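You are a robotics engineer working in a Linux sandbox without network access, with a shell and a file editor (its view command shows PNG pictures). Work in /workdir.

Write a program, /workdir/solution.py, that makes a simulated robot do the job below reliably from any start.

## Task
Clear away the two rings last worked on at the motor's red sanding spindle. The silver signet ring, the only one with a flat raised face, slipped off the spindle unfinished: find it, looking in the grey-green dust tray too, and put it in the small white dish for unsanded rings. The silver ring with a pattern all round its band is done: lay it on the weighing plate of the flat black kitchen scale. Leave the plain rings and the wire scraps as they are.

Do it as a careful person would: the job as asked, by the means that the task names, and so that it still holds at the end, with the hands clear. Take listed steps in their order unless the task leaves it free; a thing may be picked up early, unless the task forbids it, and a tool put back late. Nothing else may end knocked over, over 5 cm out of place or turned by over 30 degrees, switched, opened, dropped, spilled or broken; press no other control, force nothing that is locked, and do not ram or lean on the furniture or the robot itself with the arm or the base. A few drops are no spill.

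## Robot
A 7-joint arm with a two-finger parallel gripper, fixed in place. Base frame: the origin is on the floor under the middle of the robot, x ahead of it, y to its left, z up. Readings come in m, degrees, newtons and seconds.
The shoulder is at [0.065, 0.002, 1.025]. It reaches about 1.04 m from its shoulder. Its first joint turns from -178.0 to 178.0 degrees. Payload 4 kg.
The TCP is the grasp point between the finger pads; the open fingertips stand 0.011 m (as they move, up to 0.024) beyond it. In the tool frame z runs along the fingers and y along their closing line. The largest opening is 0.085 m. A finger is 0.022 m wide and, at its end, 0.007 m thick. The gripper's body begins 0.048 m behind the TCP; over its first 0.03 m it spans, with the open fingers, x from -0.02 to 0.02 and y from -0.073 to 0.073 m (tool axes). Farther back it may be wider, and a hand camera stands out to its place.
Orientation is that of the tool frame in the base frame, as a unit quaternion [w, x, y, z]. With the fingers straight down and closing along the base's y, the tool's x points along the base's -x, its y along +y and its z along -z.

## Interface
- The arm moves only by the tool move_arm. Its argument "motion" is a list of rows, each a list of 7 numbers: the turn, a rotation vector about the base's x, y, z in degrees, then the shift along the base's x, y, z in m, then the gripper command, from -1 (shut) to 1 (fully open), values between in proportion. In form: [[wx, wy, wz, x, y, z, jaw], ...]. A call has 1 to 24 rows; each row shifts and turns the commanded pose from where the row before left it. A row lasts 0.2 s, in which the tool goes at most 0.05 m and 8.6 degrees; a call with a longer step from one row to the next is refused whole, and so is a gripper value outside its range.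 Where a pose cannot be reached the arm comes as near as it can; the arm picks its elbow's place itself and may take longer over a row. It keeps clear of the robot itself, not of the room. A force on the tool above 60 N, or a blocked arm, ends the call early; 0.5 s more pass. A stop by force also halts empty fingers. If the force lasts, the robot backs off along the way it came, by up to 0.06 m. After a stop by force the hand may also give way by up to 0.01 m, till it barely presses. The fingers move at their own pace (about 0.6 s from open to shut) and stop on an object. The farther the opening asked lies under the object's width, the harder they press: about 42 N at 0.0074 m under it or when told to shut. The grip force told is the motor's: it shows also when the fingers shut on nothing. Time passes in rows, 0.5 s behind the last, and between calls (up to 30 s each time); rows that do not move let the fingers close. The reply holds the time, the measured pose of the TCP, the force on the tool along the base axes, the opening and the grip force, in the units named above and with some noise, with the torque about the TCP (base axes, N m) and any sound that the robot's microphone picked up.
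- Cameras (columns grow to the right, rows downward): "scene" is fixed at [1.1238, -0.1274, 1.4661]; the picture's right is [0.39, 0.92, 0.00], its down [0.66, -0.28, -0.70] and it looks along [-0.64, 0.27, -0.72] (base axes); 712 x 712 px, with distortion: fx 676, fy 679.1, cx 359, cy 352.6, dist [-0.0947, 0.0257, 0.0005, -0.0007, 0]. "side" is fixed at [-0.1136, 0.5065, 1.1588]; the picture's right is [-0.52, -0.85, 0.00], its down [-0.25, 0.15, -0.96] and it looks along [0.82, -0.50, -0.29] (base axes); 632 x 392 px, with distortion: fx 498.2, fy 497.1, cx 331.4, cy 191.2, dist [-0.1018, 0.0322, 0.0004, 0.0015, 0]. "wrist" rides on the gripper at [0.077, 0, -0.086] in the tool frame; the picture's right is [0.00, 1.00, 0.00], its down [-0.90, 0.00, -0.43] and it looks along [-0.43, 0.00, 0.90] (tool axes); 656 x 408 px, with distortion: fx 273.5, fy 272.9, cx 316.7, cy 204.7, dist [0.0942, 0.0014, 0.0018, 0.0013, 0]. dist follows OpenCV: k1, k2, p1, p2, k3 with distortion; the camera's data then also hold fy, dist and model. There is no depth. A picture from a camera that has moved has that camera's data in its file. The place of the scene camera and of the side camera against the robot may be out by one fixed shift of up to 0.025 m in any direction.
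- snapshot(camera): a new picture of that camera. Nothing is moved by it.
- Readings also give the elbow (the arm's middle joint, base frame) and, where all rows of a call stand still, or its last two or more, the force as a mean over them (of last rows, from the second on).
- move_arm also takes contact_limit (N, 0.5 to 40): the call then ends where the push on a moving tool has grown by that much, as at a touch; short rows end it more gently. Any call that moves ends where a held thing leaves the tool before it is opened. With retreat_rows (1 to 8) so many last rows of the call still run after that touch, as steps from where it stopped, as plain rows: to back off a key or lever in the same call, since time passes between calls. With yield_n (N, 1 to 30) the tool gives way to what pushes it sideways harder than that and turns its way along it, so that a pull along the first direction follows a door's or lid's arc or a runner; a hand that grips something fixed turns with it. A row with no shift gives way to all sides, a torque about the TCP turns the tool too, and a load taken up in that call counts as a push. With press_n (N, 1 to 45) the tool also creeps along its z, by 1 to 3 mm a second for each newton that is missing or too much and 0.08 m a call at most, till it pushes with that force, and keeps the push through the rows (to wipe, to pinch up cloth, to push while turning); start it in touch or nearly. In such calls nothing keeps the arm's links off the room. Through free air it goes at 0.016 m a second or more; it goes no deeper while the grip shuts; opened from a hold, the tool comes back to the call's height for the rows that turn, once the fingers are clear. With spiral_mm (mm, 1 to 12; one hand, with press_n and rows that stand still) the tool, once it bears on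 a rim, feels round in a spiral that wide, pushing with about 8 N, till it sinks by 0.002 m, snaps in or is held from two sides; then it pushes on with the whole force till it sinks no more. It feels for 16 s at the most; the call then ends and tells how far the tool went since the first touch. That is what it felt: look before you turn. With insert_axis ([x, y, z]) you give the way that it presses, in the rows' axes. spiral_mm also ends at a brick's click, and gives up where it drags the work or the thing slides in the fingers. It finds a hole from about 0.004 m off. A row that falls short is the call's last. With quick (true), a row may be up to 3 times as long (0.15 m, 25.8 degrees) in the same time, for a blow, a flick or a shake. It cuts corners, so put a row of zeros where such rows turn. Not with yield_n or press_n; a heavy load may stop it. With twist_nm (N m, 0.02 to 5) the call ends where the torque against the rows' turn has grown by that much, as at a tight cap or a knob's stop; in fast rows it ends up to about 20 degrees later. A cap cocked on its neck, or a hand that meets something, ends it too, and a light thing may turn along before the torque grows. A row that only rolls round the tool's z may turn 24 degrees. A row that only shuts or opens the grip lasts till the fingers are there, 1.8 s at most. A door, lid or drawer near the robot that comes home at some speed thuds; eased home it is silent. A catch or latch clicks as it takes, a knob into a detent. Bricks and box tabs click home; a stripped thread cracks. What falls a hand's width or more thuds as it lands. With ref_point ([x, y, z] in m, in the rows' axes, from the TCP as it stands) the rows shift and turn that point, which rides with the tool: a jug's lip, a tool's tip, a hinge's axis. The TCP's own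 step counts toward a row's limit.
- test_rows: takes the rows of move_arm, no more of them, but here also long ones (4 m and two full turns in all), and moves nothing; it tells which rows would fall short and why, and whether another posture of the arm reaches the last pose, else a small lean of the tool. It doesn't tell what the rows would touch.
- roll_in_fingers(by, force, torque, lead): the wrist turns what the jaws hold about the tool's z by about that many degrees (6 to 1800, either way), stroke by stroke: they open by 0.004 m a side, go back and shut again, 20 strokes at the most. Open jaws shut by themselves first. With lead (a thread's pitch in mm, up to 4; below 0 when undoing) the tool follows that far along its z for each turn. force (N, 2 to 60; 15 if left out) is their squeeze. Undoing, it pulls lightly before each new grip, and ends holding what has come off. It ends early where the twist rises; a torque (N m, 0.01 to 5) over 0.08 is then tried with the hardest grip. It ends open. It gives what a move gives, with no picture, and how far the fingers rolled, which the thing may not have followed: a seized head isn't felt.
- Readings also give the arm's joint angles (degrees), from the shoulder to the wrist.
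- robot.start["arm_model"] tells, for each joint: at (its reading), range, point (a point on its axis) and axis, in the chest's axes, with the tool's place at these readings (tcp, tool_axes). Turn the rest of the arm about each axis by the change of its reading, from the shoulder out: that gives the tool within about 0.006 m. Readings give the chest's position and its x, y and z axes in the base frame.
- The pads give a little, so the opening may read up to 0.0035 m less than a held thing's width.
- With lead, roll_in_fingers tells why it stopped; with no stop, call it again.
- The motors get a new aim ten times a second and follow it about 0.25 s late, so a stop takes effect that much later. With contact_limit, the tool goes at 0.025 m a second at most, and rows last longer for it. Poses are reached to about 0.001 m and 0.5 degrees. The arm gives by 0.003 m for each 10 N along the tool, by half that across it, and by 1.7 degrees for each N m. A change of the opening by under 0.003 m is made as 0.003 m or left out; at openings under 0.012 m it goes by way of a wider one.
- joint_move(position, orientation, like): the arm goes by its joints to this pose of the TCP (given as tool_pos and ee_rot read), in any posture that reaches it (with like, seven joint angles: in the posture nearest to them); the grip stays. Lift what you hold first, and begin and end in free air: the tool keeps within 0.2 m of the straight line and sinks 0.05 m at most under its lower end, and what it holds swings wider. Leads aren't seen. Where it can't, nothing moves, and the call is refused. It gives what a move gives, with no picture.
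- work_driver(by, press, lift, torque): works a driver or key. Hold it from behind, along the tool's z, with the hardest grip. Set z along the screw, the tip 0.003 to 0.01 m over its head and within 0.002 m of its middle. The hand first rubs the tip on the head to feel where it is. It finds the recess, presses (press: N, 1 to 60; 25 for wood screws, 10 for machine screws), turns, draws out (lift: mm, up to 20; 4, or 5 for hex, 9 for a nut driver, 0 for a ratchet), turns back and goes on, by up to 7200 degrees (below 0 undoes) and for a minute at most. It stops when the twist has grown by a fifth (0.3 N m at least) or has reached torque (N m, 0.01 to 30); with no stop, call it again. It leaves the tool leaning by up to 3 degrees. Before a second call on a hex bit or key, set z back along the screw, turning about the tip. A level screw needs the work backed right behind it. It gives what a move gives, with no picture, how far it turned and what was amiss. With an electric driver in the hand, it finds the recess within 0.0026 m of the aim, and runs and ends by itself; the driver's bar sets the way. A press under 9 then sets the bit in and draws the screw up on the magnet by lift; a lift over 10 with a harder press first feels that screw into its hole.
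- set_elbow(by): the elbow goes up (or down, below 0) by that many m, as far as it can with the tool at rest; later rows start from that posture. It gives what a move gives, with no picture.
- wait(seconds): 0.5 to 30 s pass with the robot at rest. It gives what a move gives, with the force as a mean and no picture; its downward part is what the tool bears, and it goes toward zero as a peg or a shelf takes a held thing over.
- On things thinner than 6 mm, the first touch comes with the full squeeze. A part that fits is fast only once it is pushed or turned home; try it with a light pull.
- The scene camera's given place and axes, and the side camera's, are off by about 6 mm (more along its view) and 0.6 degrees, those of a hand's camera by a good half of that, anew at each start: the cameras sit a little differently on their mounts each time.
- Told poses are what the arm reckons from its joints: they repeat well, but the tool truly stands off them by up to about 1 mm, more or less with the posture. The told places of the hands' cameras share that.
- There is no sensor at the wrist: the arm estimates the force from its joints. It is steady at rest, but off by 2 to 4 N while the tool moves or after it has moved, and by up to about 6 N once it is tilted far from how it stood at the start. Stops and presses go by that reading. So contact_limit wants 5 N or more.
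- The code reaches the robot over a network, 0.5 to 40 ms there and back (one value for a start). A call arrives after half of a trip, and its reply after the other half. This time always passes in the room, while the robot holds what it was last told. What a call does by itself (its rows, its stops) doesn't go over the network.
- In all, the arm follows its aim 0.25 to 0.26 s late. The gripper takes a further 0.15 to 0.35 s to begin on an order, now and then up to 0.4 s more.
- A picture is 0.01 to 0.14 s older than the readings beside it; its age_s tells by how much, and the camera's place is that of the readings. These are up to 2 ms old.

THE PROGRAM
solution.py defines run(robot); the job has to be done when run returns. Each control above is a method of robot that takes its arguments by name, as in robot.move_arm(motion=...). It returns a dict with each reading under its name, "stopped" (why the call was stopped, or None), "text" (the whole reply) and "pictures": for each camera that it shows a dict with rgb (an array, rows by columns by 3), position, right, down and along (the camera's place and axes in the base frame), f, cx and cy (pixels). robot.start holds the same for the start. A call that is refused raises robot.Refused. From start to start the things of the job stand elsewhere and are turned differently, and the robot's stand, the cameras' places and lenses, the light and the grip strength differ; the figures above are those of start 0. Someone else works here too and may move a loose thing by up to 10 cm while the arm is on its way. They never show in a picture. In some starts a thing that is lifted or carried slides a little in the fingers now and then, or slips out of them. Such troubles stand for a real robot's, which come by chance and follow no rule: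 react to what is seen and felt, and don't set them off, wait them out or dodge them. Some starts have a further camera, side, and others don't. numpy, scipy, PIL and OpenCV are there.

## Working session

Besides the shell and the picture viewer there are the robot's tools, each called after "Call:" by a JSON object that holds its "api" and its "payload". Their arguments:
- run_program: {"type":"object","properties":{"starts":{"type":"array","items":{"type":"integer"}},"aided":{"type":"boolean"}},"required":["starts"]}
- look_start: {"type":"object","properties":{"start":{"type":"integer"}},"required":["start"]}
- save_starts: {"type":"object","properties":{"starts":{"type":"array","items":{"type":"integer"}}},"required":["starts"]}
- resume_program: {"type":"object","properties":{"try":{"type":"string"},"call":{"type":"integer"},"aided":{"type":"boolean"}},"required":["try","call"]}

Start 0 reads:
time_s: 0.0
tool_pos: [0.4153, -0.0529, 1.0779]
ee_rot: [0.0, 0.001, 1.0, 0.0]
contact_force: [0.0, 0.0, 0.0]
ft_torque: [0.0, 0.0, 0.0]
grip_width: 0.0853
grip_force: 0.1
joint angles: [111.1, -38.9, 75.8, 94.9, 37.6, 94.9, 144.6]
elbow: [0.1631, -0.2379, 1.3559]
chest position: [0.0001, -0.0001, 1.0248]
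chest axes: [[1.0, -0.0002, 0.0], [0.0002, 1.0, 0.0], [0.0, 0.0, 1.0]]
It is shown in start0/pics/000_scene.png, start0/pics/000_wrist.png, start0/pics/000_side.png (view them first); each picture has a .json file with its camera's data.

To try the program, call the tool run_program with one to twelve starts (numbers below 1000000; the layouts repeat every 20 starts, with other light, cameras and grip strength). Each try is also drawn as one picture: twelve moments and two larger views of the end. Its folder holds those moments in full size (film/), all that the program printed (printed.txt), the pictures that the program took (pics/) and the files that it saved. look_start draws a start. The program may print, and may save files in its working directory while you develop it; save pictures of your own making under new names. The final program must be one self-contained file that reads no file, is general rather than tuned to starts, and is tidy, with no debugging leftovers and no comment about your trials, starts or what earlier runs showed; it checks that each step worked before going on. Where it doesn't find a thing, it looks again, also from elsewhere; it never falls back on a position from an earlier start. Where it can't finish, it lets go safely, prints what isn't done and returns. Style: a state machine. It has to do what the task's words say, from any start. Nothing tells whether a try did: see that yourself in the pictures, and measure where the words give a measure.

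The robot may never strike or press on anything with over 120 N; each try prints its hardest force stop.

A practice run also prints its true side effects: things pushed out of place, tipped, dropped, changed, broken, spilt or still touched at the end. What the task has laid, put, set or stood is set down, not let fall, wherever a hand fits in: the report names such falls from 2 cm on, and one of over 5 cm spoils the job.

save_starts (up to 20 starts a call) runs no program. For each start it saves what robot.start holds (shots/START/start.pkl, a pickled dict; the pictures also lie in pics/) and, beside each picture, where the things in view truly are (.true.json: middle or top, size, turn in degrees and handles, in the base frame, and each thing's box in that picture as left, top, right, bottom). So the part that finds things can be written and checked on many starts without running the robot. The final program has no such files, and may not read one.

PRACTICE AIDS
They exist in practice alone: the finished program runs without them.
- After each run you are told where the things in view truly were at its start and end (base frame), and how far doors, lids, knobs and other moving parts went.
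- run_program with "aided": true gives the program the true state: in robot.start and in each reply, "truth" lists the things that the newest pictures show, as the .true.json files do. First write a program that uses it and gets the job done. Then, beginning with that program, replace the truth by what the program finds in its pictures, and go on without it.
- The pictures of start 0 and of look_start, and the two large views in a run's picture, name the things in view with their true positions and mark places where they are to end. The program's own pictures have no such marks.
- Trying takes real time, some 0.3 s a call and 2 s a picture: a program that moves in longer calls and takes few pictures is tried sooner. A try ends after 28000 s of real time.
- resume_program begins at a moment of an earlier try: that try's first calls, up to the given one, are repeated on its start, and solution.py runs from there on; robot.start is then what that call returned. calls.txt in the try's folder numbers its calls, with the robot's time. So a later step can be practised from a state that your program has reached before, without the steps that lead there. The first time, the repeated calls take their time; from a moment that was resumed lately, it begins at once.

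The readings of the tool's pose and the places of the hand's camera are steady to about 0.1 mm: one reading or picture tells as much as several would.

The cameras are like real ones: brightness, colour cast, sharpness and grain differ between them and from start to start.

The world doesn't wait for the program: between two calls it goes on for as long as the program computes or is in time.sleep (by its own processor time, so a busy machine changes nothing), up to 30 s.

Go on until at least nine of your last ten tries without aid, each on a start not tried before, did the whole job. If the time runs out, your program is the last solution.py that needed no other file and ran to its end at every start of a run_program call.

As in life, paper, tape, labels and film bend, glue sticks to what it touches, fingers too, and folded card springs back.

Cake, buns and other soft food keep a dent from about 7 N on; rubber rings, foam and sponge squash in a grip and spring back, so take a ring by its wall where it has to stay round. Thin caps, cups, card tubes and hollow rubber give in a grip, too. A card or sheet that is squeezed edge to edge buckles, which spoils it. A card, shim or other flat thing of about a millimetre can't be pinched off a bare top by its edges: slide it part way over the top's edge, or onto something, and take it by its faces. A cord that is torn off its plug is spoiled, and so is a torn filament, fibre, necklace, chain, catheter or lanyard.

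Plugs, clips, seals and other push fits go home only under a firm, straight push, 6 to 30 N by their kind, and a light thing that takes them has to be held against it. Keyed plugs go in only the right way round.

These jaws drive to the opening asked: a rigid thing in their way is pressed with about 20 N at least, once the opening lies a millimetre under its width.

```bash
cd /workdir; ls -laR . | head -50; cat start0/pics/*.json; nproc; free -g; python3 -c "import cv2, scipy, numpy; print(cv2.__version__, scipy.__version__, numpy.__version__)"; pip list 2>/dev/null
```

```text
.:
total 16
drwxr-xr-x  4 agent agent 4096 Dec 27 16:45 .
drwxr-xr-x 22 root  root  4096 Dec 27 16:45 ..
drwxr-xr-x  2 agent agent 4096 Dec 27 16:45 pics
drwxr-xr-x  3 agent agent 4096 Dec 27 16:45 start0

./pics:
total 8
drwxr-xr-x 2 agent agent 4096 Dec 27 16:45 .
drwxr-xr-x 4 agent agent 4096 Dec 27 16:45 ..

./start0:
total 12
drwxr-xr-x 3 agent agent 4096 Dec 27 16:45 .
drwxr-xr-x 4 agent agent 4096 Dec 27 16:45 ..
drwxr-xr-x 2 agent agent 4096 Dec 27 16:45 pics

./start0/pics:
total 1520
drwxr-xr-x 2 agent agent   4096 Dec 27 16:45 .
drwxr-xr-x 3 agent agent   4096 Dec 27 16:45 ..
-rw-r--r-- 1 agent agent    277 Jan  1  1970 000_scene.json
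-rw-r--r-- 1 agent agent 798327 Jan  1  1970 000_scene.png
-rw-r--r-- 1 agent agent    278 Jan  1  1970 000_side.json
-rw-r--r-- 1 agent agent 363607 Jan  1  1970 000_side.png
-rw-r--r-- 1 agent agent    275 Jan  1  1970 000_wrist.json
-rw-r--r-- 1 agent agent 372467 Jan  1  1970 000_wrist.png
{"position": [1.1238, -0.1274, 1.4661], "right": [0.3873, 0.9219, 0.0], "down": [0.6623, -0.2783, -0.6956], "along": [-0.6413, 0.2694, -0.7184], "f": 676.0, "cx": 359.0, "cy": 352.6, "fy": 679.1, "dist": [-0.0947, 0.0257, 0.0005, -0.0007, 0], "model": "radial", "age_s": 0.063}{"position": [-0.1136, 0.5065, 1.1588], "right": [-0.5207, -0.8538, 0.0], "down": [-0.2518, 0.1536, -0.9555], "along": [0.8158, -0.4975, -0.2949], "f": 498.2, "cx": 331.4, "cy": 191.2, "fy": 497.1, "dist": [-0.1018, 0.0322, 0.0004, 0.0015, 0], "model": "radial", "age_s": 0.103}{"position": [0.3375, -0.0516, 1.1641], "right": [0.0011, 1.0, -0.0007], "down": [0.9027, -0.0007, 0.4302], "along": [0.4302, -0.0011, -0.9027], "f": 273.5, "cx": 316.7, "cy": 204.7, "fy": 272.9, "dist": [0.0942, 0.0014, 0.0018, 0.0013, 0], "model": "radial", "age_s": 0.019}2
               total        used        free      shared  buff/cache   available
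Mem:               3           0           3           0           0           3
Swap:              0           0           0
4.12.0 1.16.1 2.3.5
```

View /workdir/start0/pics/000_scene.png

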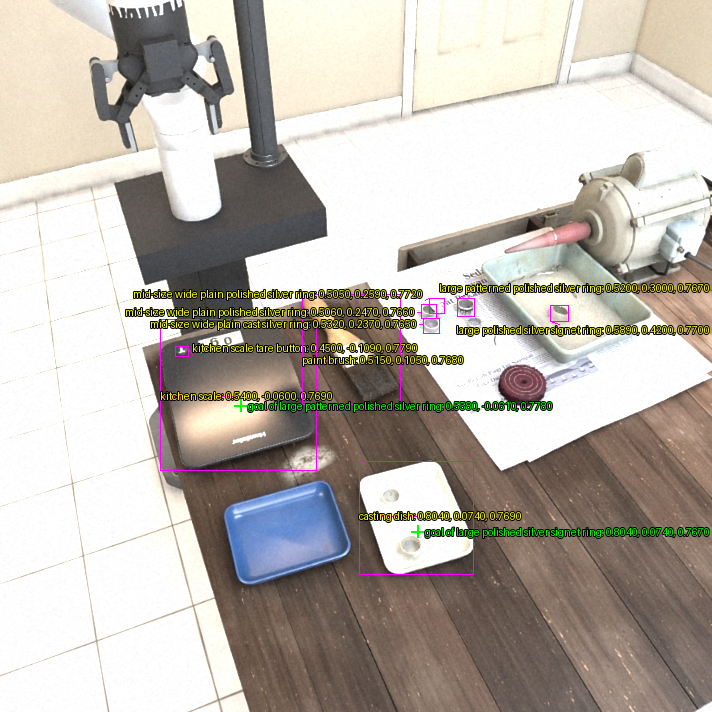

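View /workdir/start0/pics/000_wrist.png

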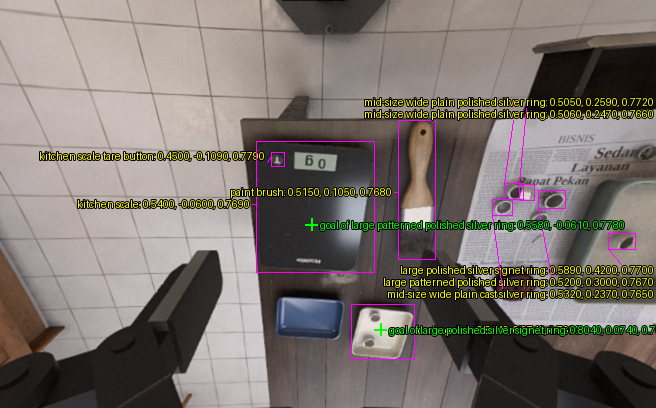

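View /workdir/start0/pics/000_side.png

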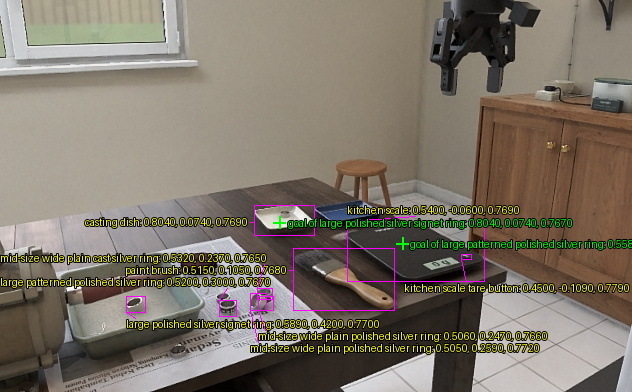

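Call:
{"api": "save_starts", "payload": {"starts": [0,1,2,3,4,5,6,7,8,9,10,11,12,13,14,15,16,17,18,19]}}

```text
shots/0: start.pkl, pics/000_scene.true.json, pics/000_wrist.true.json, pics/000_side.true.json
shots/1: start.pkl, pics/000_scene.true.json, pics/000_wrist.true.json, pics/000_side.true.json
shots/2: start.pkl, pics/000_scene.true.json, pics/000_wrist.true.json, pics/000_side.true.json
shots/3: start.pkl, pics/000_scene.true.json, pics/000_wrist.true.json, pics/000_side.true.json
shots/4: start.pkl, pics/000_scene.true.json, pics/000_wrist.true.json, pics/000_side.true.json
shots/5: start.pkl, pics/000_scene.true.json, pics/000_wrist.true.json, pics/000_side.true.json
shots/6: start.pkl, pics/000_scene.true.json, pics/000_wrist.true.json, pics/000_side.true.json
shots/7: start.pkl, pics/000_scene.true.json, pics/000_wrist.true.json, pics/000_side.true.json
shots/8: start.pkl, pics/000_scene.true.json, pics/000_wrist.true.json, pics/000_side.true.json
shots/9: start.pkl, pics/000_scene.true.json, pics/000_wrist.true.json, pics/000_side.true.json
shots/10: start.pkl, pics/000_scene.true.json, pics/000_wrist.true.json, pics/000_side.true.json
shots/11: start.pkl, pics/000_scene.true.json, pics/000_wrist.true.json, pics/000_side.true.json
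shots/12: start.pkl, pics/000_scene.true.json, pics/000_wrist.true.json, pics/000_side.true.json
shots/13: start.pkl, pics/000_scene.true.json, pics/000_wrist.true.json, pics/000_side.true.json
shots/14: start.pkl, pics/000_scene.true.json, pics/000_wrist.true.json, pics/000_side.true.json
shots/15: start.pkl, pics/000_scene.true.json, pics/000_wrist.true.json, pics/000_side.true.json
shots/16: start.pkl, pics/000_scene.true.json, pics/000_wrist.true.json, pics/000_side.true.json
shots/17: start.pkl, pics/000_scene.true.json, pics/000_wrist.true.json, pics/000_side.true.json
shots/18: start.pkl, pics/000_scene.true.json, pics/000_wrist.true.json, pics/000_side.true.json
shots/19: start.pkl, pics/000_scene.true.json, pics/000_wrist.true.json, pics/000_side.true.json
```

```bash
cd /workdir; cat > dump.py <<'E'
import json,pickle,sys
import numpy as np
for i in map(int,sys.argv[1:]):
    s=pickle.load(open(f'shots/{i}/start.pkl','rb'))
    th={}
    for c in s['pictures']:
        for t in json.load(open(f'shots/{i}/pics/000_{c}.true.json'))['things']:
            th[(t['name'],tuple(t.get('centre',t.get('top'))))]=t
    print('==',i,s['tool_pos'],s['ee_rot'],list(s['pictures']),s['pictures']['scene']['position'],[s['pictures'][c]['rgb'].shape[:2] for c in s['pictures']],s['pictures']['wrist']['f'],s['chest position'])
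    for k,t in th.items():
        if 'tare' in t['name']: continue
        print('   ',t['name'][:42].ljust(42),t.get('centre',t.get('top')),t['size'],t['yaw'],t.get('tilt'),t.get('foot_top_z'))
E
python3 dump.py $(seq 0 19); python3 -c "
import importlib.metadata as m
print([ (d.name,d.version) for d in m.distributions()])"
```

```text
== 0 [0.4153, -0.0529, 1.0779] [0.0, 0.001, 1.0, 0.0] ['scene', 'wrist', 'side'] [ 1.1238 -0.1274  1.4661] [(712, 712), (408, 656), (392, 632)] 273.5 [0.0001, -0.0001, 1.0248]
    large polished silver signet ring          [0.589, 0.42, 0.77] [0.024, 0.023, 0.014] -90.0 7 [0.762, 0.779]
    casting dish                               [0.804, 0.074, 0.769] [0.125, 0.1, 0.018] -7.0 0 [0.76, 0.778]
    large patterned polished silver ring       [0.52, 0.3, 0.767] [0.024, 0.024, 0.014] -90.0 0 [0.761, 0.774]
    kitchen scale pan                          [0.558, -0.061, 0.778] [0.146, 0.14] -94.0 None None
    kitchen scale                              [0.54, -0.06, 0.769] [0.17, 0.22, 0.018] -94.0 0 [0.76, 0.778]
    paint brush                                [0.515, 0.105, 0.768] [0.22, 0.051, 0.017] 6.0 0 [0.76, 0.777]
    mid-size wide plain cast silver ring       [0.532, 0.237, 0.765] [0.023, 0.023, 0.01] -90.0 0 [0.761, 0.77]
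    mid-size wide plain polished silver ring   [0.506, 0.247, 0.766] [0.022, 0.022, 0.011] 147.0 0 [0.761, 0.772]
    mid-size wide plain polished silver ring   [0.505, 0.259, 0.772] [0.022, 0.022, 0.011] -167.0 49 [0.759, 0.786]
== 1 [0.537, -0.087, 1.0186] [0.001, 0.0, 1.0, -0.002] ['scene', 'wrist', 'side'] [0.7358 0.6074 1.4927] [(712, 712), (408, 656), (392, 632)] 273.5 [0.0002, 0.0001, 1.0249]
    large polished silver signet ring          [0.489, 0.37, 0.77] [0.024, 0.023, 0.014] -90.0 7 [0.762, 0.779]
    casting dish                               [0.715, 0.051, 0.769] [0.125, 0.1, 0.018] -158.0 0 [0.76, 0.778]
    large patterned polished silver ring       [0.38, 0.248, 0.767] [0.024, 0.024, 0.014] -117.0 0 [0.761, 0.774]
    kitchen scale pan                          [0.458, -0.111, 0.778] [0.146, 0.14] -94.0 None None
    kitchen scale                              [0.44, -0.11, 0.769] [0.17, 0.22, 0.018] -94.0 0 [0.76, 0.778]
    dish for sanded rings                      [0.665, -0.115, 0.769] [0.125, 0.1, 0.018] -95.0 0 [0.76, 0.778]
    paint brush                                [0.415, 0.055, 0.768] [0.22, 0.051, 0.017] 6.0 0 [0.76, 0.777]
    large wide plain cast silver ring          [0.68, 0.053, 0.769] [0.023, 0.023, 0.01] -145.0 0 [0.764, 0.774]
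    small narrow plain cast silver ring        [0.739, 0.079, 0.768] [0.021, 0.021, 0.008] 81.0 0 [0.764, 0.772]
    mid-size wide plain cast silver ring       [0.432, 0.187, 0.765] [0.023, 0.023, 0.01] -90.0 0 [0.761, 0.77]
    mid-size wide plain polished silver ring   [0.406, 0.197, 0.766] [0.022, 0.022, 0.011] 147.0 0 [0.761, 0.772]
    mid-size wide plain polished silver ring   [0.405, 0.209, 0.772] [0.022, 0.022, 0.011] -167.0 49 [0.759, 0.786]
    red polishing mop                          [0.585, 0.244, 0.769] [0.061, 0.061, 0.016] -90.0 0 [0.761, 0.777]
    small narrow plain cast silver ring        [0.453, 0.246, 0.765] [0.021, 0.021, 0.008] -90.0 0 [0.761, 0.769]
    brown wire scrap                           [0.493, 0.259, 0.762] [0.012, 0.019, 0.003] -90.0 0 [0.76, 0.763]
== 2 [0.4891, -0.2364, 1.0193] [0.0, 0.0, 1.0, 0.001] ['scene', 'wrist', 'side'] [1.0171 0.2657 1.4591] [(712, 712), (408, 656), (392, 632)] 273.5 [-0.0002, 0.0002, 1.0249]
    large polished silver signet ring          [0.539, 0.32, 0.77] [0.024, 0.023, 0.014] -90.0 7 [0.762, 0.779]
    casting dish                               [0.693, 0.006, 0.769] [0.125, 0.1, 0.018] 70.0 0 [0.76, 0.778]
    large patterned polished silver ring       [0.471, 0.214, 0.767] [0.024, 0.024, 0.014] -47.0 0 [0.761, 0.774]
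    kitchen scale pan                          [0.508, -0.161, 0.778] [0.146, 0.14] -94.0 None None
    kitchen scale                              [0.49, -0.16, 0.769] [0.17, 0.22, 0.018] -94.0 0 [0.76, 0.778]
    dish for sanded rings                      [0.715, -0.165, 0.769] [0.125, 0.1, 0.018] -95.0 0 [0.76, 0.778]
    paint brush                                [0.465, 0.005, 0.768] [0.22, 0.051, 0.017] 6.0 0 [0.76, 0.777]
    small narrow plain cast silver ring        [0.697, -0.031, 0.768] [0.021, 0.021, 0.008] -51.0 0 [0.764, 0.772]
    large wide plain cast silver ring          [0.718, 0.031, 0.769] [0.023, 0.023, 0.01] 83.0 0 [0.764, 0.774]
== 3 [0.455, -0.0995, 1.054] [0.0, 0.0, 1.0, 0.0] ['scene', 'wrist', 'side'] [ 0.844  -0.4136  1.4517] [(712, 712), (408, 656), (392, 632)] 273.5 [0.0002, -0.0001, 1.0248]
    large polished silver signet ring          [0.539, 0.37, 0.77] [0.024, 0.023, 0.014] -90.0 7 [0.762, 0.779]
    casting dish                               [0.754, 0.053, 0.769] [0.125, 0.1, 0.018] -154.0 0 [0.76, 0.778]
    large patterned polished silver ring       [0.439, 0.252, 0.767] [0.024, 0.024, 0.014] 54.0 0 [0.761, 0.774]
    kitchen scale pan                          [0.508, -0.111, 0.778] [0.146, 0.14] -94.0 None None
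    kitchen scale                              [0.49, -0.11, 0.769] [0.17, 0.22, 0.018] -94.0 0 [0.76, 0.778]
    paint brush                                [0.465, 0.055, 0.768] [0.22, 0.051, 0.017] 6.0 0 [0.76, 0.777]
    dish for sanded rings                      [0.715, -0.115, 0.769] [0.125, 0.1, 0.018] -95.0 0 [0.76, 0.778]
    mid-size wide plain cast silver ring       [0.482, 0.187, 0.765] [0.023, 0.023, 0.01] -90.0 0 [0.761, 0.77]
    mid-size wide plain polished silver ring   [0.456, 0.196, 0.766] [0.022, 0.022, 0.011] 147.0 0 [0.761, 0.772]
    large wide plain cast silver ring          [0.719, 0.052, 0.769] [0.023, 0.023, 0.01] -141.0 0 [0.764, 0.774]
    mid-size wide plain polished silver ring   [0.455, 0.209, 0.772] [0.022, 0.022, 0.011] -167.0 49 [0.759, 0.786]
== 4 [0.4854, -0.2442, 1.0608] [0.0, 0.0, 1.0, 0.0] ['scene', 'wrist', 'side'] [1.1981 0.2025 1.3236] [(712, 712), (408, 656), (392, 632)] 273.5 [0.0, -0.0, 1.0248]
    large polished silver signet ring          [0.539, 0.37, 0.77] [0.024, 0.023, 0.014] -90.0 7 [0.762, 0.779]
    casting dish                               [0.774, 0.055, 0.769] [0.125, 0.1, 0.018] -13.0 0 [0.76, 0.778]
    large patterned polished silver ring       [0.451, 0.251, 0.767] [0.024, 0.024, 0.014] 104.0 0 [0.761, 0.774]
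    kitchen scale pan                          [0.508, -0.111, 0.778] [0.146, 0.14] -94.0 None None
    kitchen scale                              [0.49, -0.11, 0.769] [0.17, 0.22, 0.018] -94.0 0 [0.76, 0.778]
    dish for sanded rings                      [0.715, -0.115, 0.769] [0.125, 0.1, 0.018] -95.0 0 [0.76, 0.778]
    paint brush                                [0.465, 0.055, 0.768] [0.22, 0.051, 0.017] 6.0 0 [0.76, 0.777]
== 5 [0.4007, -0.2289, 1.0988] [-0.001, -0.001, 1.0, 0.0] ['scene', 'wrist', 'side'] [0.2041 0.3966 1.5746] [(712, 712), (408, 656), (392, 632)] 273.5 [0.0, 0.0, 1.0248]
    large polished silver signet ring          [0.539, 0.32, 0.77] [0.024, 0.023, 0.014] -90.0 7 [0.762, 0.779]
    casting dish                               [0.761, -0.002, 0.769] [0.125, 0.1, 0.018] 33.0 0 [0.76, 0.778]
    large patterned polished silver ring       [0.457, 0.206, 0.767] [0.024, 0.024, 0.014] -130.0 0 [0.761, 0.774]
    kitchen scale pan                          [0.508, -0.161, 0.778] [0.146, 0.14] -94.0 None None
    kitchen scale                              [0.49, -0.16, 0.769] [0.17, 0.22, 0.018] -94.0 0 [0.76, 0.778]
    paint brush                                [0.465, 0.005, 0.768] [0.22, 0.051, 0.017] 6.0 0 [0.76, 0.777]
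== 6 [0.4294, 0.1636, 1.0941] [0.0, 0.0, 1.0, 0.0] ['scene', 'wrist', 'side'] [0.9278 0.3444 1.5431] [(712, 712), (408, 656), (392, 632)] 273.5 [-0.0001, -0.0001, 1.0248]
    large polished silver signet ring          [0.489, 0.37, 0.77] [0.024, 0.023, 0.014] -90.0 7 [0.762, 0.779]
    casting dish                               [0.722, 0.068, 0.769] [0.125, 0.1, 0.018] -83.0 0 [0.76, 0.778]
    large patterned polished silver ring       [0.394, 0.255, 0.767] [0.024, 0.024, 0.014] 7.0 0 [0.761, 0.774]
    kitchen scale pan                          [0.458, -0.111, 0.778] [0.146, 0.14] -94.0 None None
    mid-size wide plain polished silver ring   [0.405, 0.209, 0.772] [0.022, 0.022, 0.011] -167.0 49 [0.759, 0.786]
    mid-size wide plain cast silver ring       [0.432, 0.187, 0.765] [0.023, 0.023, 0.01] -90.0 0 [0.761, 0.77]
    mid-size wide plain polished silver ring   [0.406, 0.196, 0.766] [0.022, 0.022, 0.011] 147.0 0 [0.761, 0.772]
    small narrow plain cast silver ring        [0.453, 0.246, 0.765] [0.021, 0.021, 0.008] -90.0 0 [0.761, 0.769]
    paint brush                                [0.415, 0.055, 0.768] [0.22, 0.051, 0.017] 6.0 0 [0.76, 0.777]
    brown wire scrap                           [0.493, 0.259, 0.762] [0.012, 0.019, 0.003] -90.0 0 [0.76, 0.763]
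[('opencv-python-headless', '4.12.0.88'), ('PyOpenGL', '3.1.10'), ('scipy', '1.16.1'), ('pillow', '12.3.0'), ('fsspec', '2024.12.0'), ('numpy', '2.3.5'), ('absl-py', '2.2.2'), ('glfw', '2.10.0'), ('mujoco', '3.10.0'), ('etils', '1.12.0'), ('typing_extensions', '4.15.0'), ('importlib_resources', '6.4.4'), ('zipp', '3.21.0')]Traceback (most recent call last):
  File "/workdir/dump.py", line 12, in <module>
    print('   ',t['name'][:42].ljust(42),t.get('centre',t.get('top')),t['size'],t['yaw'],t.get('tilt'),t.get('foot_top_z'))
                                                                      ~^^^^^^^^
KeyError: 'size'
```

```bash
cd /workdir; mkdir -p v; python3 -c "
import cv2,numpy as np
for g in range(0,20,4):
    ims=[cv2.imread(f'shots/{i}/pics/000_scene.png') for i in range(g,g+4)]
    ims=[cv2.resize(i,(712,712)) for i in ims]
    cv2.imwrite(f'v/scene{g}.png',np.vstack([np.hstack(ims[:2]),np.hstack(ims[2:])]))
"
```

```text
(no output)
```

View /workdir/v/scene0.png

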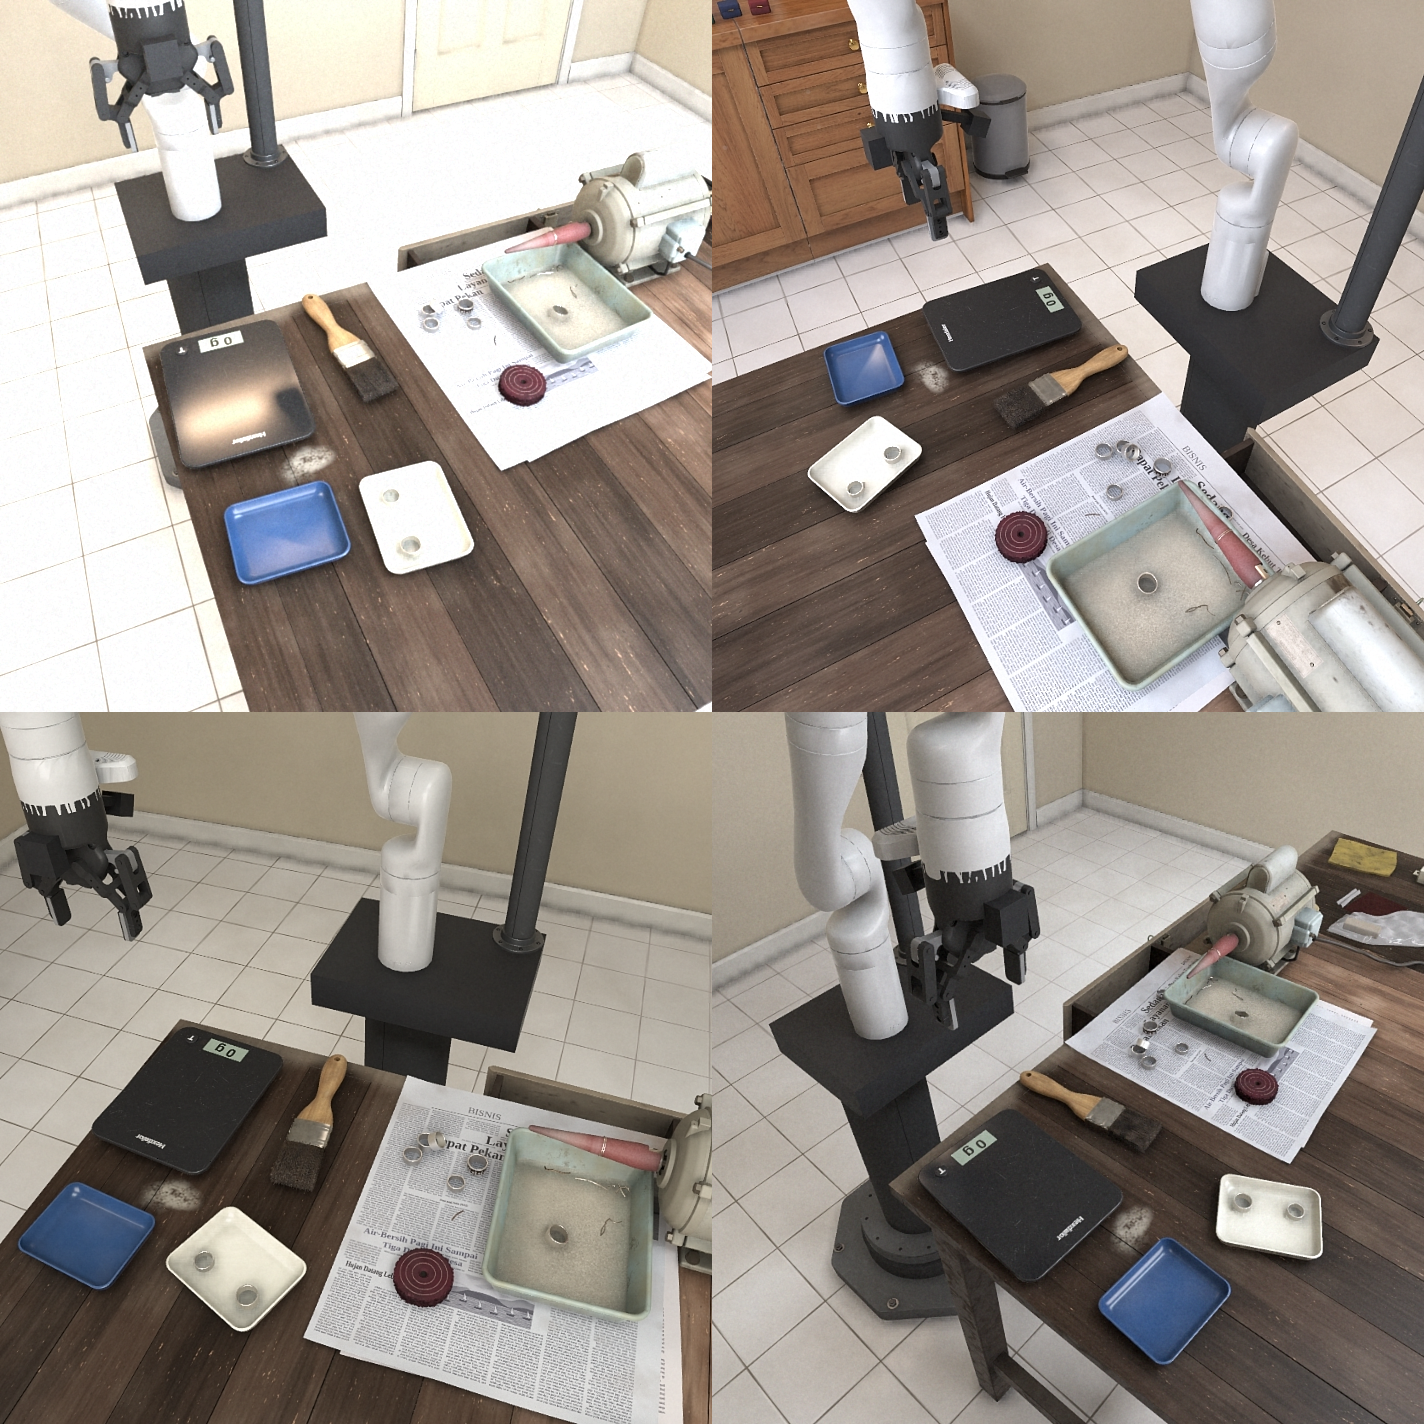

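```bash
cd /workdir; cat > dump.py <<'E'
import json,pickle,sys
import numpy as np
for i in map(int,sys.argv[1:]):
    s=pickle.load(open(f'shots/{i}/start.pkl','rb'))
    th={}
    for c in s['pictures']:
        for t in json.load(open(f'shots/{i}/pics/000_{c}.true.json'))['things']:
            th[(t['name'],tuple(t.get('centre',t.get('top',[0]))))]=t
    sc=[t for t in th.values() if t['name']=='kitchen scale'][0]
    o=np.array(sc['centre']); o[2]=0
    print('==',i,s['tool_pos'],'cam',s['pictures']['scene']['position'],len(s['pictures']),s['chest position'][2],'scale',sc['centre'],sc['yaw'])
    for k,t in th.items():
        if not any(w in t['name'] for w in ['signet','patterned','casting dish']): continue
        print('   ',t['name'][:22].ljust(22),np.round(np.array(t['centre'])-o,3),t['yaw'],t.get('tilt'))
    if i in(6,7):
        for k,t in th.items():
            if 'size' not in t: print(t)
E
python3 dump.py $(seq 0 19); python3 - <<'E'
import json,glob,pickle,numpy as np
allt={}
for i in range(20):
    th={}
    for f in glob.glob(f'/workdir/shots/{i}/pics/*.true.json'):
        for t in json.load(open(f))['things']:
            th[(t['name'],tuple(t.get('centre',t.get('top',[0]))))]=t
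    sc=[t for t in th.values() if t['name']=='kitchen scale'][0]
    o=np.array(sc['centre']); o[2]=0
    for t in th.values():
        if 'centre' in t and not any(w in t['name'] for w in ['patterned','casting dish']):
            k=(t['name'],tuple(np.round(np.array(t['centre'])-o,2)))
            allt.setdefault(k,[]).append((i,np.round(np.array(t['centre'])-o,3).tolist(),t.get('size'),t.get('tilt')))
for k,v in sorted(allt.items()):
    if len(v)>2 or k[1][1]>0.25: print(k[0],v[0],len(v))
E
```

```text
== 0 [0.4153, -0.0529, 1.0779] cam [ 1.1238 -0.1274  1.4661] 3 1.0248 scale [0.54, -0.06, 0.769] -94.0
    large polished silver  [0.049 0.48  0.77 ] -90.0 7
    casting dish           [0.264 0.134 0.769] -7.0 0
    large patterned polish [-0.02   0.36   0.767] -90.0 0
== 1 [0.537, -0.087, 1.0186] cam [0.7358 0.6074 1.4927] 3 1.0249 scale [0.44, -0.11, 0.769] -94.0
    large polished silver  [0.049 0.48  0.77 ] -90.0 7
    casting dish           [0.275 0.161 0.769] -158.0 0
    large patterned polish [-0.06   0.358  0.767] -117.0 0
== 2 [0.4891, -0.2364, 1.0193] cam [1.0171 0.2657 1.4591] 3 1.0249 scale [0.49, -0.16, 0.769] -94.0
    large polished silver  [0.049 0.48  0.77 ] -90.0 7
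    casting dish           [0.203 0.166 0.769] 70.0 0
    large patterned polish [-0.019  0.374  0.767] -47.0 0
== 3 [0.455, -0.0995, 1.054] cam [ 0.844  -0.4136  1.4517] 3 1.0248 scale [0.49, -0.11, 0.769] -94.0
    large polished silver  [0.049 0.48  0.77 ] -90.0 7
    casting dish           [0.264 0.163 0.769] -154.0 0
    large patterned polish [-0.051  0.362  0.767] 54.0 0
== 4 [0.4854, -0.2442, 1.0608] cam [1.1981 0.2025 1.3236] 3 1.0248 scale [0.49, -0.11, 0.769] -94.0
    large polished silver  [0.049 0.48  0.77 ] -90.0 7
    casting dish           [0.284 0.165 0.769] -13.0 0
    large patterned polish [-0.039  0.361  0.767] 104.0 0
== 5 [0.4007, -0.2289, 1.0988] cam [0.2041 0.3966 1.5746] 3 1.0248 scale [0.49, -0.16, 0.769] -94.0
    large polished silver  [0.049 0.48  0.77 ] -90.0 7
    casting dish           [0.271 0.158 0.769] 33.0 0
    large patterned polish [-0.033  0.366  0.767] -130.0 0Traceback (most recent call last):
  File "/workdir/dump.py", line 9, in <module>
    sc=[t for t in th.values() if t['name']=='kitchen scale'][0]
       ~~~~~~~~~~~~~~~~~~~~~~~~~~~~~~~~~~~~~~~~~~~~~~~~~~~~~~^^^
IndexError: list index out of range
Traceback (most recent call last):
  File "<stdin>", line 8, in <module>
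IndexError: list index out of range
```

View /workdir/v/scene4.png

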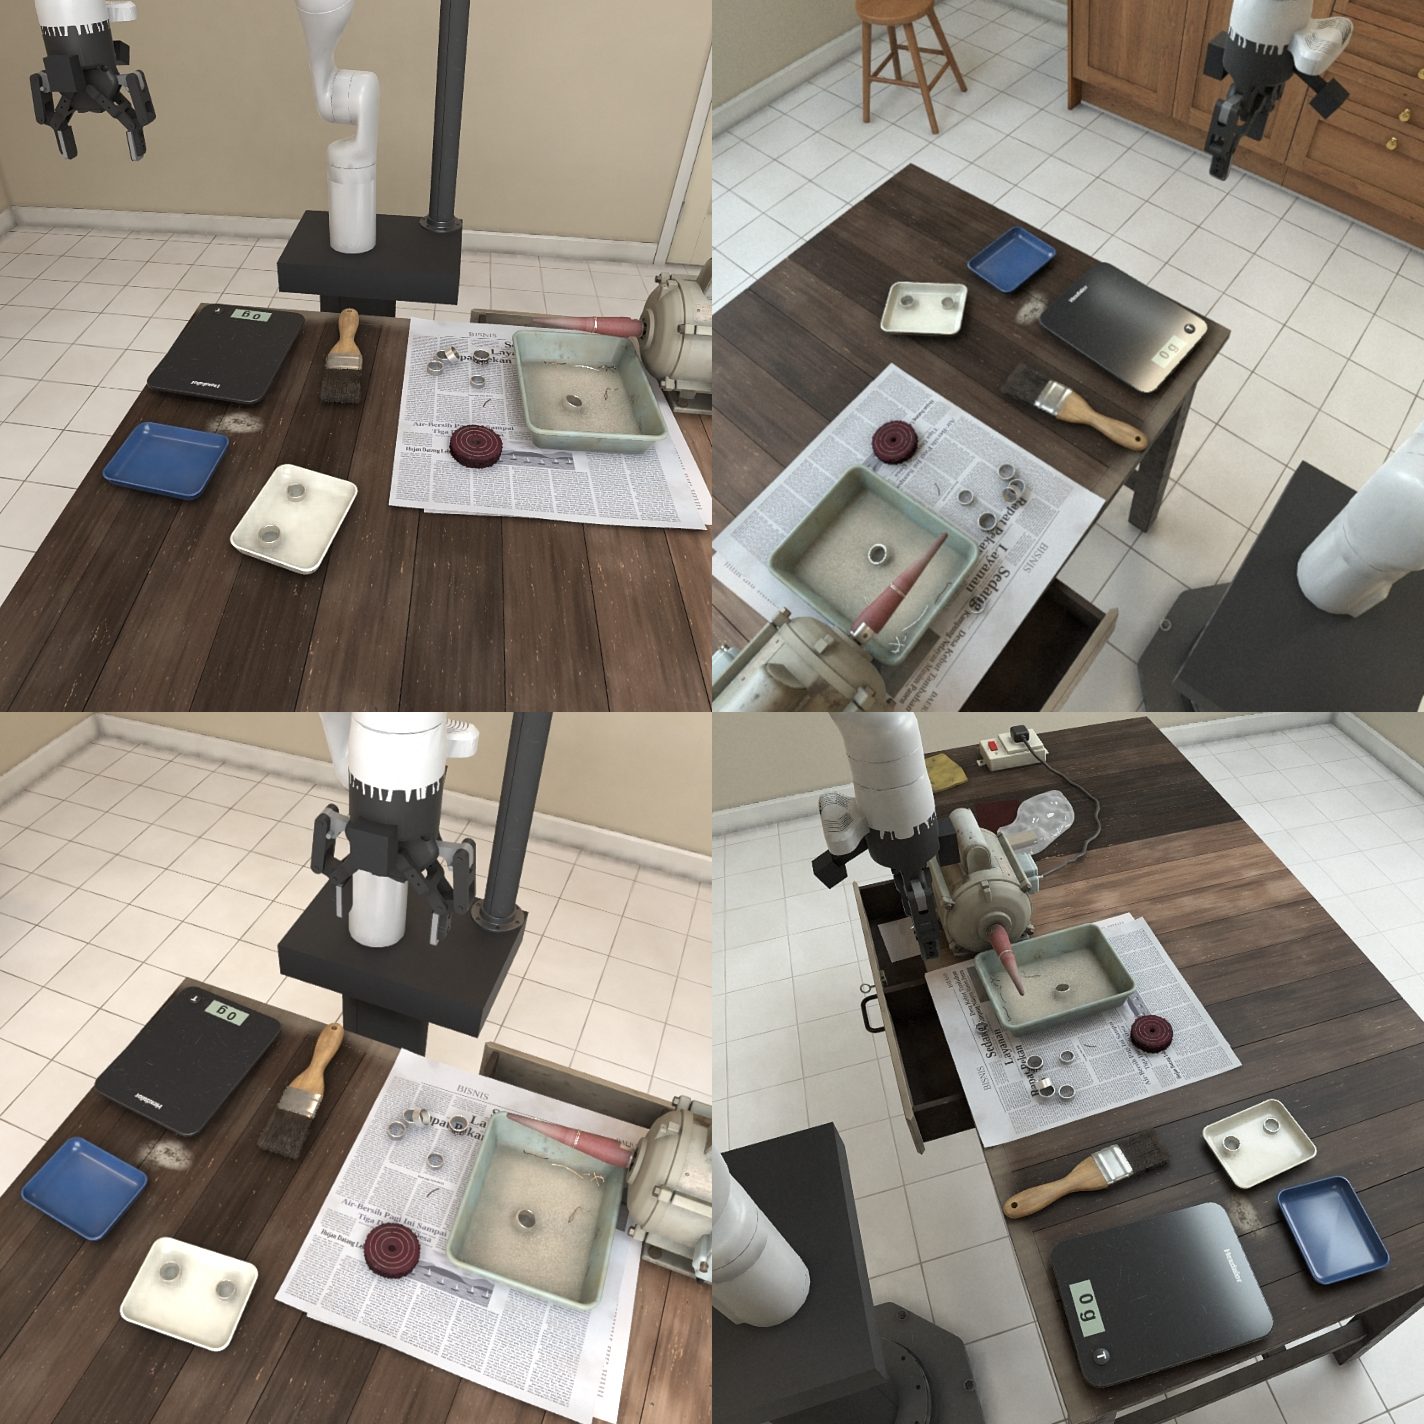

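```bash
cd /workdir; cat > dump.py <<'E'
import json,pickle,sys
import numpy as np
allt={}
for i in map(int,sys.argv[1:]):
    s=pickle.load(open(f'shots/{i}/start.pkl','rb'))
    th={}
    for c in s['pictures']:
        for t in json.load(open(f'shots/{i}/pics/000_{c}.true.json'))['things']:
            th[(t['name'],tuple(t.get('centre',t.get('top',[0]))))]=t
    sc=[t for t in th.values() if t['name']=='kitchen scale pan'][0]
    o=np.array(sc['top']); o[2]=0
    print('==',i,s['tool_pos'],'cam',s['pictures']['scene']['position'],len(s['pictures']),s['chest position'][2],'pan',sc['top'],sc['yaw'])
    print('     ',[(t['name'][6:22],np.round(np.array(t['centre'])-o,3).tolist(),t['yaw'],t.get('tilt')) for t in th.values() if any(w in t['name'] for w in ['signet','patterned','casting dish'])])
    for t in th.values():
        if 'centre' in t and not any(w in t['name'] for w in ['patterned','casting dish']):
            k=(t['name'],tuple(np.round(np.array(t['centre'])-o+0.001,2)))
            allt.setdefault(k,[]).append((i,np.round(np.array(t['centre'])-o,3).tolist(),t.get('size'),t.get('tilt')))
for k,v in sorted(allt.items()):
    if len(v)>3 or k[1][1]>0.25: print(k[0],v[0],len(v))
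E
python3 dump.py $(seq 0 19)
```

```text
== 0 [0.4153, -0.0529, 1.0779] cam [ 1.1238 -0.1274  1.4661] 3 1.0248 pan [0.558, -0.061, 0.778] -94.0
      [('polished silver ', [0.031, 0.481, 0.77], -90.0, 7), ('g dish', [0.246, 0.135, 0.769], -7.0, 0), ('patterned polish', [-0.038, 0.361, 0.767], -90.0, 0)]
== 1 [0.537, -0.087, 1.0186] cam [0.7358 0.6074 1.4927] 3 1.0249 pan [0.458, -0.111, 0.778] -94.0
      [('polished silver ', [0.031, 0.481, 0.77], -90.0, 7), ('g dish', [0.257, 0.162, 0.769], -158.0, 0), ('patterned polish', [-0.078, 0.359, 0.767], -117.0, 0)]
== 2 [0.4891, -0.2364, 1.0193] cam [1.0171 0.2657 1.4591] 3 1.0249 pan [0.508, -0.161, 0.778] -94.0
      [('polished silver ', [0.031, 0.481, 0.77], -90.0, 7), ('g dish', [0.185, 0.167, 0.769], 70.0, 0), ('patterned polish', [-0.037, 0.375, 0.767], -47.0, 0)]
== 3 [0.455, -0.0995, 1.054] cam [ 0.844  -0.4136  1.4517] 3 1.0248 pan [0.508, -0.111, 0.778] -94.0
      [('polished silver ', [0.031, 0.481, 0.77], -90.0, 7), ('g dish', [0.246, 0.164, 0.769], -154.0, 0), ('patterned polish', [-0.069, 0.363, 0.767], 54.0, 0)]
== 4 [0.4854, -0.2442, 1.0608] cam [1.1981 0.2025 1.3236] 3 1.0248 pan [0.508, -0.111, 0.778] -94.0
      [('polished silver ', [0.031, 0.481, 0.77], -90.0, 7), ('g dish', [0.266, 0.166, 0.769], -13.0, 0), ('patterned polish', [-0.057, 0.362, 0.767], 104.0, 0)]
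== 5 [0.4007, -0.2289, 1.0988] cam [0.2041 0.3966 1.5746] 3 1.0248 pan [0.508, -0.161, 0.778] -94.0
      [('polished silver ', [0.031, 0.481, 0.77], -90.0, 7), ('g dish', [0.253, 0.159, 0.769], 33.0, 0), ('patterned polish', [-0.051, 0.367, 0.767], -130.0, 0)]
== 6 [0.4294, 0.1636, 1.0941] cam [0.9278 0.3444 1.5431] 3 1.0248 pan [0.458, -0.111, 0.778] -94.0
      [('polished silver ', [0.031, 0.481, 0.77], -90.0, 7), ('g dish', [0.264, 0.179, 0.769], -83.0, 0), ('patterned polish', [-0.064, 0.366, 0.767], 7.0, 0)]
== 7 [0.3458, 0.2509, 1.0125] cam [ 0.3066 -0.3836  1.543 ] 3 1.0247 pan [0.508, -0.161, 0.778] -94.0
      [('polished silver ', [0.031, 0.481, 0.77], -90.0, 7), ('g dish', [0.182, 0.133, 0.769], -175.0, 0), ('patterned polish', [-0.053, 0.359, 0.767], 61.0, 0)]
== 8 [0.5109, -0.0587, 1.0122] cam [ 0.8646 -0.3973  1.4096] 3 1.0247 pan [0.508, -0.111, 0.778] -94.0
      [('polished silver ', [0.031, 0.481, 0.77], -90.0, 7), ('g dish', [0.167, 0.19, 0.769], 169.0, 0), ('patterned polish', [-0.038, 0.361, 0.767], -90.0, 0)]
== 9 [0.423, 0.1807, 1.0256] cam [ 0.7331 -0.2582  1.588 ] 3 1.0249 pan [0.458, -0.061, 0.778] -94.0
      [('polished silver ', [0.031, 0.481, 0.77], -90.0, 7), ('g dish', [0.255, 0.157, 0.769], -105.0, 0), ('patterned polish', [-0.065, 0.364, 0.767], -44.0, 0)]
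== 10 [0.4096, -0.2089, 1.0945] cam [1.1901 0.3824 1.3267] 3 1.0249 pan [0.558, -0.161, 0.778] -94.0
      [('polished silver ', [0.031, 0.481, 0.77], -90.0, 7), ('g dish', [0.271, 0.162, 0.769], 16.0, 0), ('patterned polish', [-0.07, 0.364, 0.767], 9.0, 0)]
== 11 [0.3371, 0.3127, 1.0361] cam [1.2379 0.0669 1.3481] 3 1.0248 pan [0.558, -0.111, 0.778] -94.0
      [('polished silver ', [0.031, 0.481, 0.77], -90.0, 7), ('g dish', [0.241, 0.153, 0.769], -90.0, 0), ('patterned polish', [-0.038, 0.361, 0.767], -90.0, 0)]
== 12 [0.4856, -0.243, 1.0166] cam [0.5117 0.5519 1.5572] 3 1.0249 pan [0.458, -0.111, 0.778] -94.0
      [('polished silver ', [0.031, 0.481, 0.77], -90.0, 7), ('g dish', [0.243, 0.14, 0.769], -14.0, 0), ('patterned polish', [-0.038, 0.361, 0.767], -90.0, 0)]
== 13 [0.5415, -0.0501, 1.009] cam [1.1603 0.6192 1.6383] 3 1.0247 pan [0.458, -0.111, 0.778] -94.0
      [('polished silver ', [0.031, 0.481, 0.77], -90.0, 7), ('g dish', [0.17, 0.191, 0.769], -6.0, 0), ('patterned polish', [-0.038, 0.361, 0.767], -90.0, 0)]
== 14 [0.4517, -0.0864, 1.0956] cam [1.2295 0.0365 1.3965] 3 1.0249 pan [0.558, -0.061, 0.778] -94.0
      [('polished silver ', [0.031, 0.481, 0.77], -90.0, 7), ('g dish', [0.243, 0.167, 0.769], 105.0, 0), ('patterned polish', [-0.038, 0.361, 0.767], -90.0, 0)]
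== 15 [0.2561, 0.3818, 1.0651] cam [0.9855 0.4317 1.4663] 3 1.0247 pan [0.458, -0.061, 0.778] -94.0
      [('polished silver ', [0.031, 0.481, 0.77], -90.0, 7), ('g dish', [0.229, 0.158, 0.769], -160.0, 0), ('patterned polish', [-0.073, 0.364, 0.767], -30.0, 0)]
== 16 [0.4384, 0.2129, 1.0498] cam [0.9986 0.4623 1.5266] 3 1.0249 pan [0.508, -0.061, 0.778] -94.0
      [('polished silver ', [0.031, 0.481, 0.77], -90.0, 7), ('g dish', [0.249, 0.145, 0.769], 14.0, 0), ('patterned polish', [-0.038, 0.361, 0.767], -90.0, 0)]
== 17 [0.5435, 0.2514, 1.0005] cam [ 0.9964 -0.0743  1.4992] 3 1.0251 pan [0.458, -0.111, 0.778] -94.0
      [('polished silver ', [0.031, 0.481, 0.77], -90.0, 7), ('g dish', [0.208, 0.175, 0.769], 15.0, 0), ('patterned polish', [-0.04, 0.369, 0.767], 49.0, 0)]
== 18 [0.218, 0.4049, 1.0447] cam [0.8506 0.6993 1.492 ] 3 1.0247 pan [0.558, -0.061, 0.778] -94.0
      [('polished silver ', [0.031, 0.481, 0.77], -90.0, 7), ('g dish', [0.23, 0.147, 0.769], -174.0, 0), ('patterned polish', [-0.038, 0.361, 0.767], -90.0, 0)]
== 19 [0.4984, -0.006, 1.0254] cam [0.9966 0.2722 1.4511] 3 1.0248 pan [0.508, -0.161, 0.778] -94.0
      [('polished silver ', [0.031, 0.481, 0.77], -90.0, 7), ('g dish', [0.196, 0.183, 0.769], -2.0, 0), ('patterned polish', [-0.073, 0.373, 0.767], 121.0, 0)]
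brown wire scrap (6, [-0.063, 0.468, 0.765], [0.033, 0.006, 0.002], 0) 7
brown wire scrap (1, [0.035, 0.37, 0.762], [0.012, 0.019, 0.003], 0) 7
dish for sanded rings (1, [0.207, -0.004, 0.769], [0.125, 0.1, 0.018], 0) 8
drawer key (18, [-0.262, 0.657, 0.708], None, None) 1
dust tray (7, [0.021, 0.49, 0.783], [0.163, 0.207, 0.045], 0) 4
kitchen scale (0, [-0.018, 0.001, 0.769], [0.17, 0.22, 0.018], 0) 13
kitchen scale tare button (0, [-0.108, -0.048, 0.779], None, None) 12
large polished silver signet ring (0, [0.031, 0.481, 0.77], [0.024, 0.023, 0.014], 7) 20
lock bolt (18, [-0.231, 0.657, 0.721], None, None) 1
lower newspaper sheet (6, [0.034, 0.451, 0.76], None, None) 3
lower newspaper sheet (16, [0.034, 0.451, 0.76], None, None) 1
mid-size wide plain cast silver ring (0, [-0.026, 0.298, 0.765], [0.023, 0.023, 0.01], 0) 13
mid-size wide plain polished silver ring (0, [-0.052, 0.308, 0.766], [0.022, 0.022, 0.011], 0) 14
mid-size wide plain polished silver ring (0, [-0.053, 0.32, 0.772], [0.022, 0.022, 0.011], 49) 14
paint brush (0, [-0.043, 0.166, 0.768], [0.22, 0.051, 0.017], 0) 15
red polishing mop (1, [0.127, 0.355, 0.769], [0.061, 0.061, 0.016], 0) 8
sanding spindle (6, [-0.047, 0.529, 0.845], None, None) 8
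small narrow plain cast silver ring (6, [-0.106, 0.453, 0.764], [0.021, 0.021, 0.007], 0) 5
small narrow plain cast silver ring (7, [-0.106, 0.453, 0.764], [0.021, 0.021, 0.007], 0) 2
small narrow plain cast silver ring (1, [-0.005, 0.357, 0.765], [0.021, 0.021, 0.008], 0) 11
upper newspaper sheet (6, [0.032, 0.429, 0.761], None, None) 7
wire scrap (7, [-0.058, 0.509, 0.765], [0.042, 0.009, 0.002], 0) 5
wire scrap (7, [-0.06, 0.546, 0.765], [0.017, 0.018, 0.002], 0) 3
wire scrap (7, [-0.003, 0.539, 0.765], [0.023, 0.029, 0.002], 0) 5
```

```bash
cd /workdir; cat > base.py <<'E'
import numpy as np, cv2, pickle, time
from scipy.spatial.transform import Rotation as Rot
DOWN=np.array([[-1.,0,0],[0,1,0],[0,0,-1]])
def q2R(q): return Rot.from_quat([q[1],q[2],q[3],q[0]]).as_matrix()
def R2q(R):
    q=Rot.from_matrix(R).as_quat(); return [q[3],q[0],q[1],q[2]]
def ori(yaw,pitch=0):
    return Rot.from_euler('z',yaw,degrees=True).as_matrix()@Rot.from_euler('y',pitch,degrees=True).as_matrix()@DOWN
CAM=np.array([0.077,0,-0.086]); ALONG=np.array([-0.43,0,0.903])
class Arm:
    def __init__(s,robot):
        s.r=robot; s.last=robot.start; s.p=np.array(s.last['tool_pos']); s.R=q2R(s.last['ee_rot']); s.jaw=1.; s.log=[]
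    def go(s,p,R=None,jaw=None,step=0.045,hold=0,**kw):
        R=s.R if R is None else R
        if jaw is not None: s.jaw=jaw
        d=np.array(p)-s.p; w=Rot.from_matrix(R@s.R.T).as_rotvec(degrees=True)
        n=int(max(1,np.ceil(np.linalg.norm(d)/step),np.ceil(np.linalg.norm(w)/8.4)))
        rows=[[*(w/n),*(d/n),s.jaw]]*n+[[0,0,0,0,0,0,s.jaw]]*hold
        for i in range(0,len(rows),24):
            s.last=s.r.move_arm(motion=[[float(x) for x in r] for r in rows[i:i+24]],**kw)
        s.p=np.array(p,float); s.R=R
        print('go',np.round(p,4),'->',s.last['tool_pos'],'rot err',np.round(np.degrees(Rot.from_matrix(R@q2R(s.last['ee_rot']).T).magnitude()),2),s.last['stopped'],s.last['time_s'],list(s.last.get('pictures',{})),s.last['joint angles'],s.last['contact_force'])
        return s.last
    def look(s,target,dist,yaw,pitch,**kw):
        R=ori(yaw,pitch); c=np.array(target)-dist*(R@ALONG); return s.go(c-R@CAM,R,**kw)
    def keep(s,tag,r=None):
        r=r or s.last
        s.log.append(dict(tag=tag,**{k:v for k,v in r.items()}))
    def save(s): pickle.dump(s.log,open('log.pkl','wb'))
E
cat > exp1.py <<'E'
def run(robot):
    a=Arm(robot)
    T={t['name']:t for t in robot.start['truth']}
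    sg=np.array(T['large polished silver signet ring']['centre']); pt=np.array(T['large patterned polished silver ring']['centre'])
    a.go([0.45,0.1,1.08],ori(0)); print(a.last['text']); print(a.last.keys())
    a.look([0.6,0.1,0.76],0.42,0,25); a.keep('s1')
    a.look([0.56,0.35,0.76],0.35,0,25); a.keep('s2')
    a.keep('s2b',robot.snapshot(camera='wrist')); print(a.log[-1]['text'])
    a.look(pt,0.25,0,0,jaw=0); a.keep('p1')
    a.look(pt,0.18,0,0); a.keep('p2')
    a.look(pt+[0,0,0],0.16,0,-20); a.keep('p3')
    a.look(pt,0.25,0,0)
    a.look(sg,0.28,180-1,0); a.keep('g1')
    a.look(sg,0.2,180-1,0); a.keep('g2')
    a.look(sg,0.28,180-1,0)
    a.save()
E
cat base.py exp1.py > solution.py
```

```text
(no output)
```

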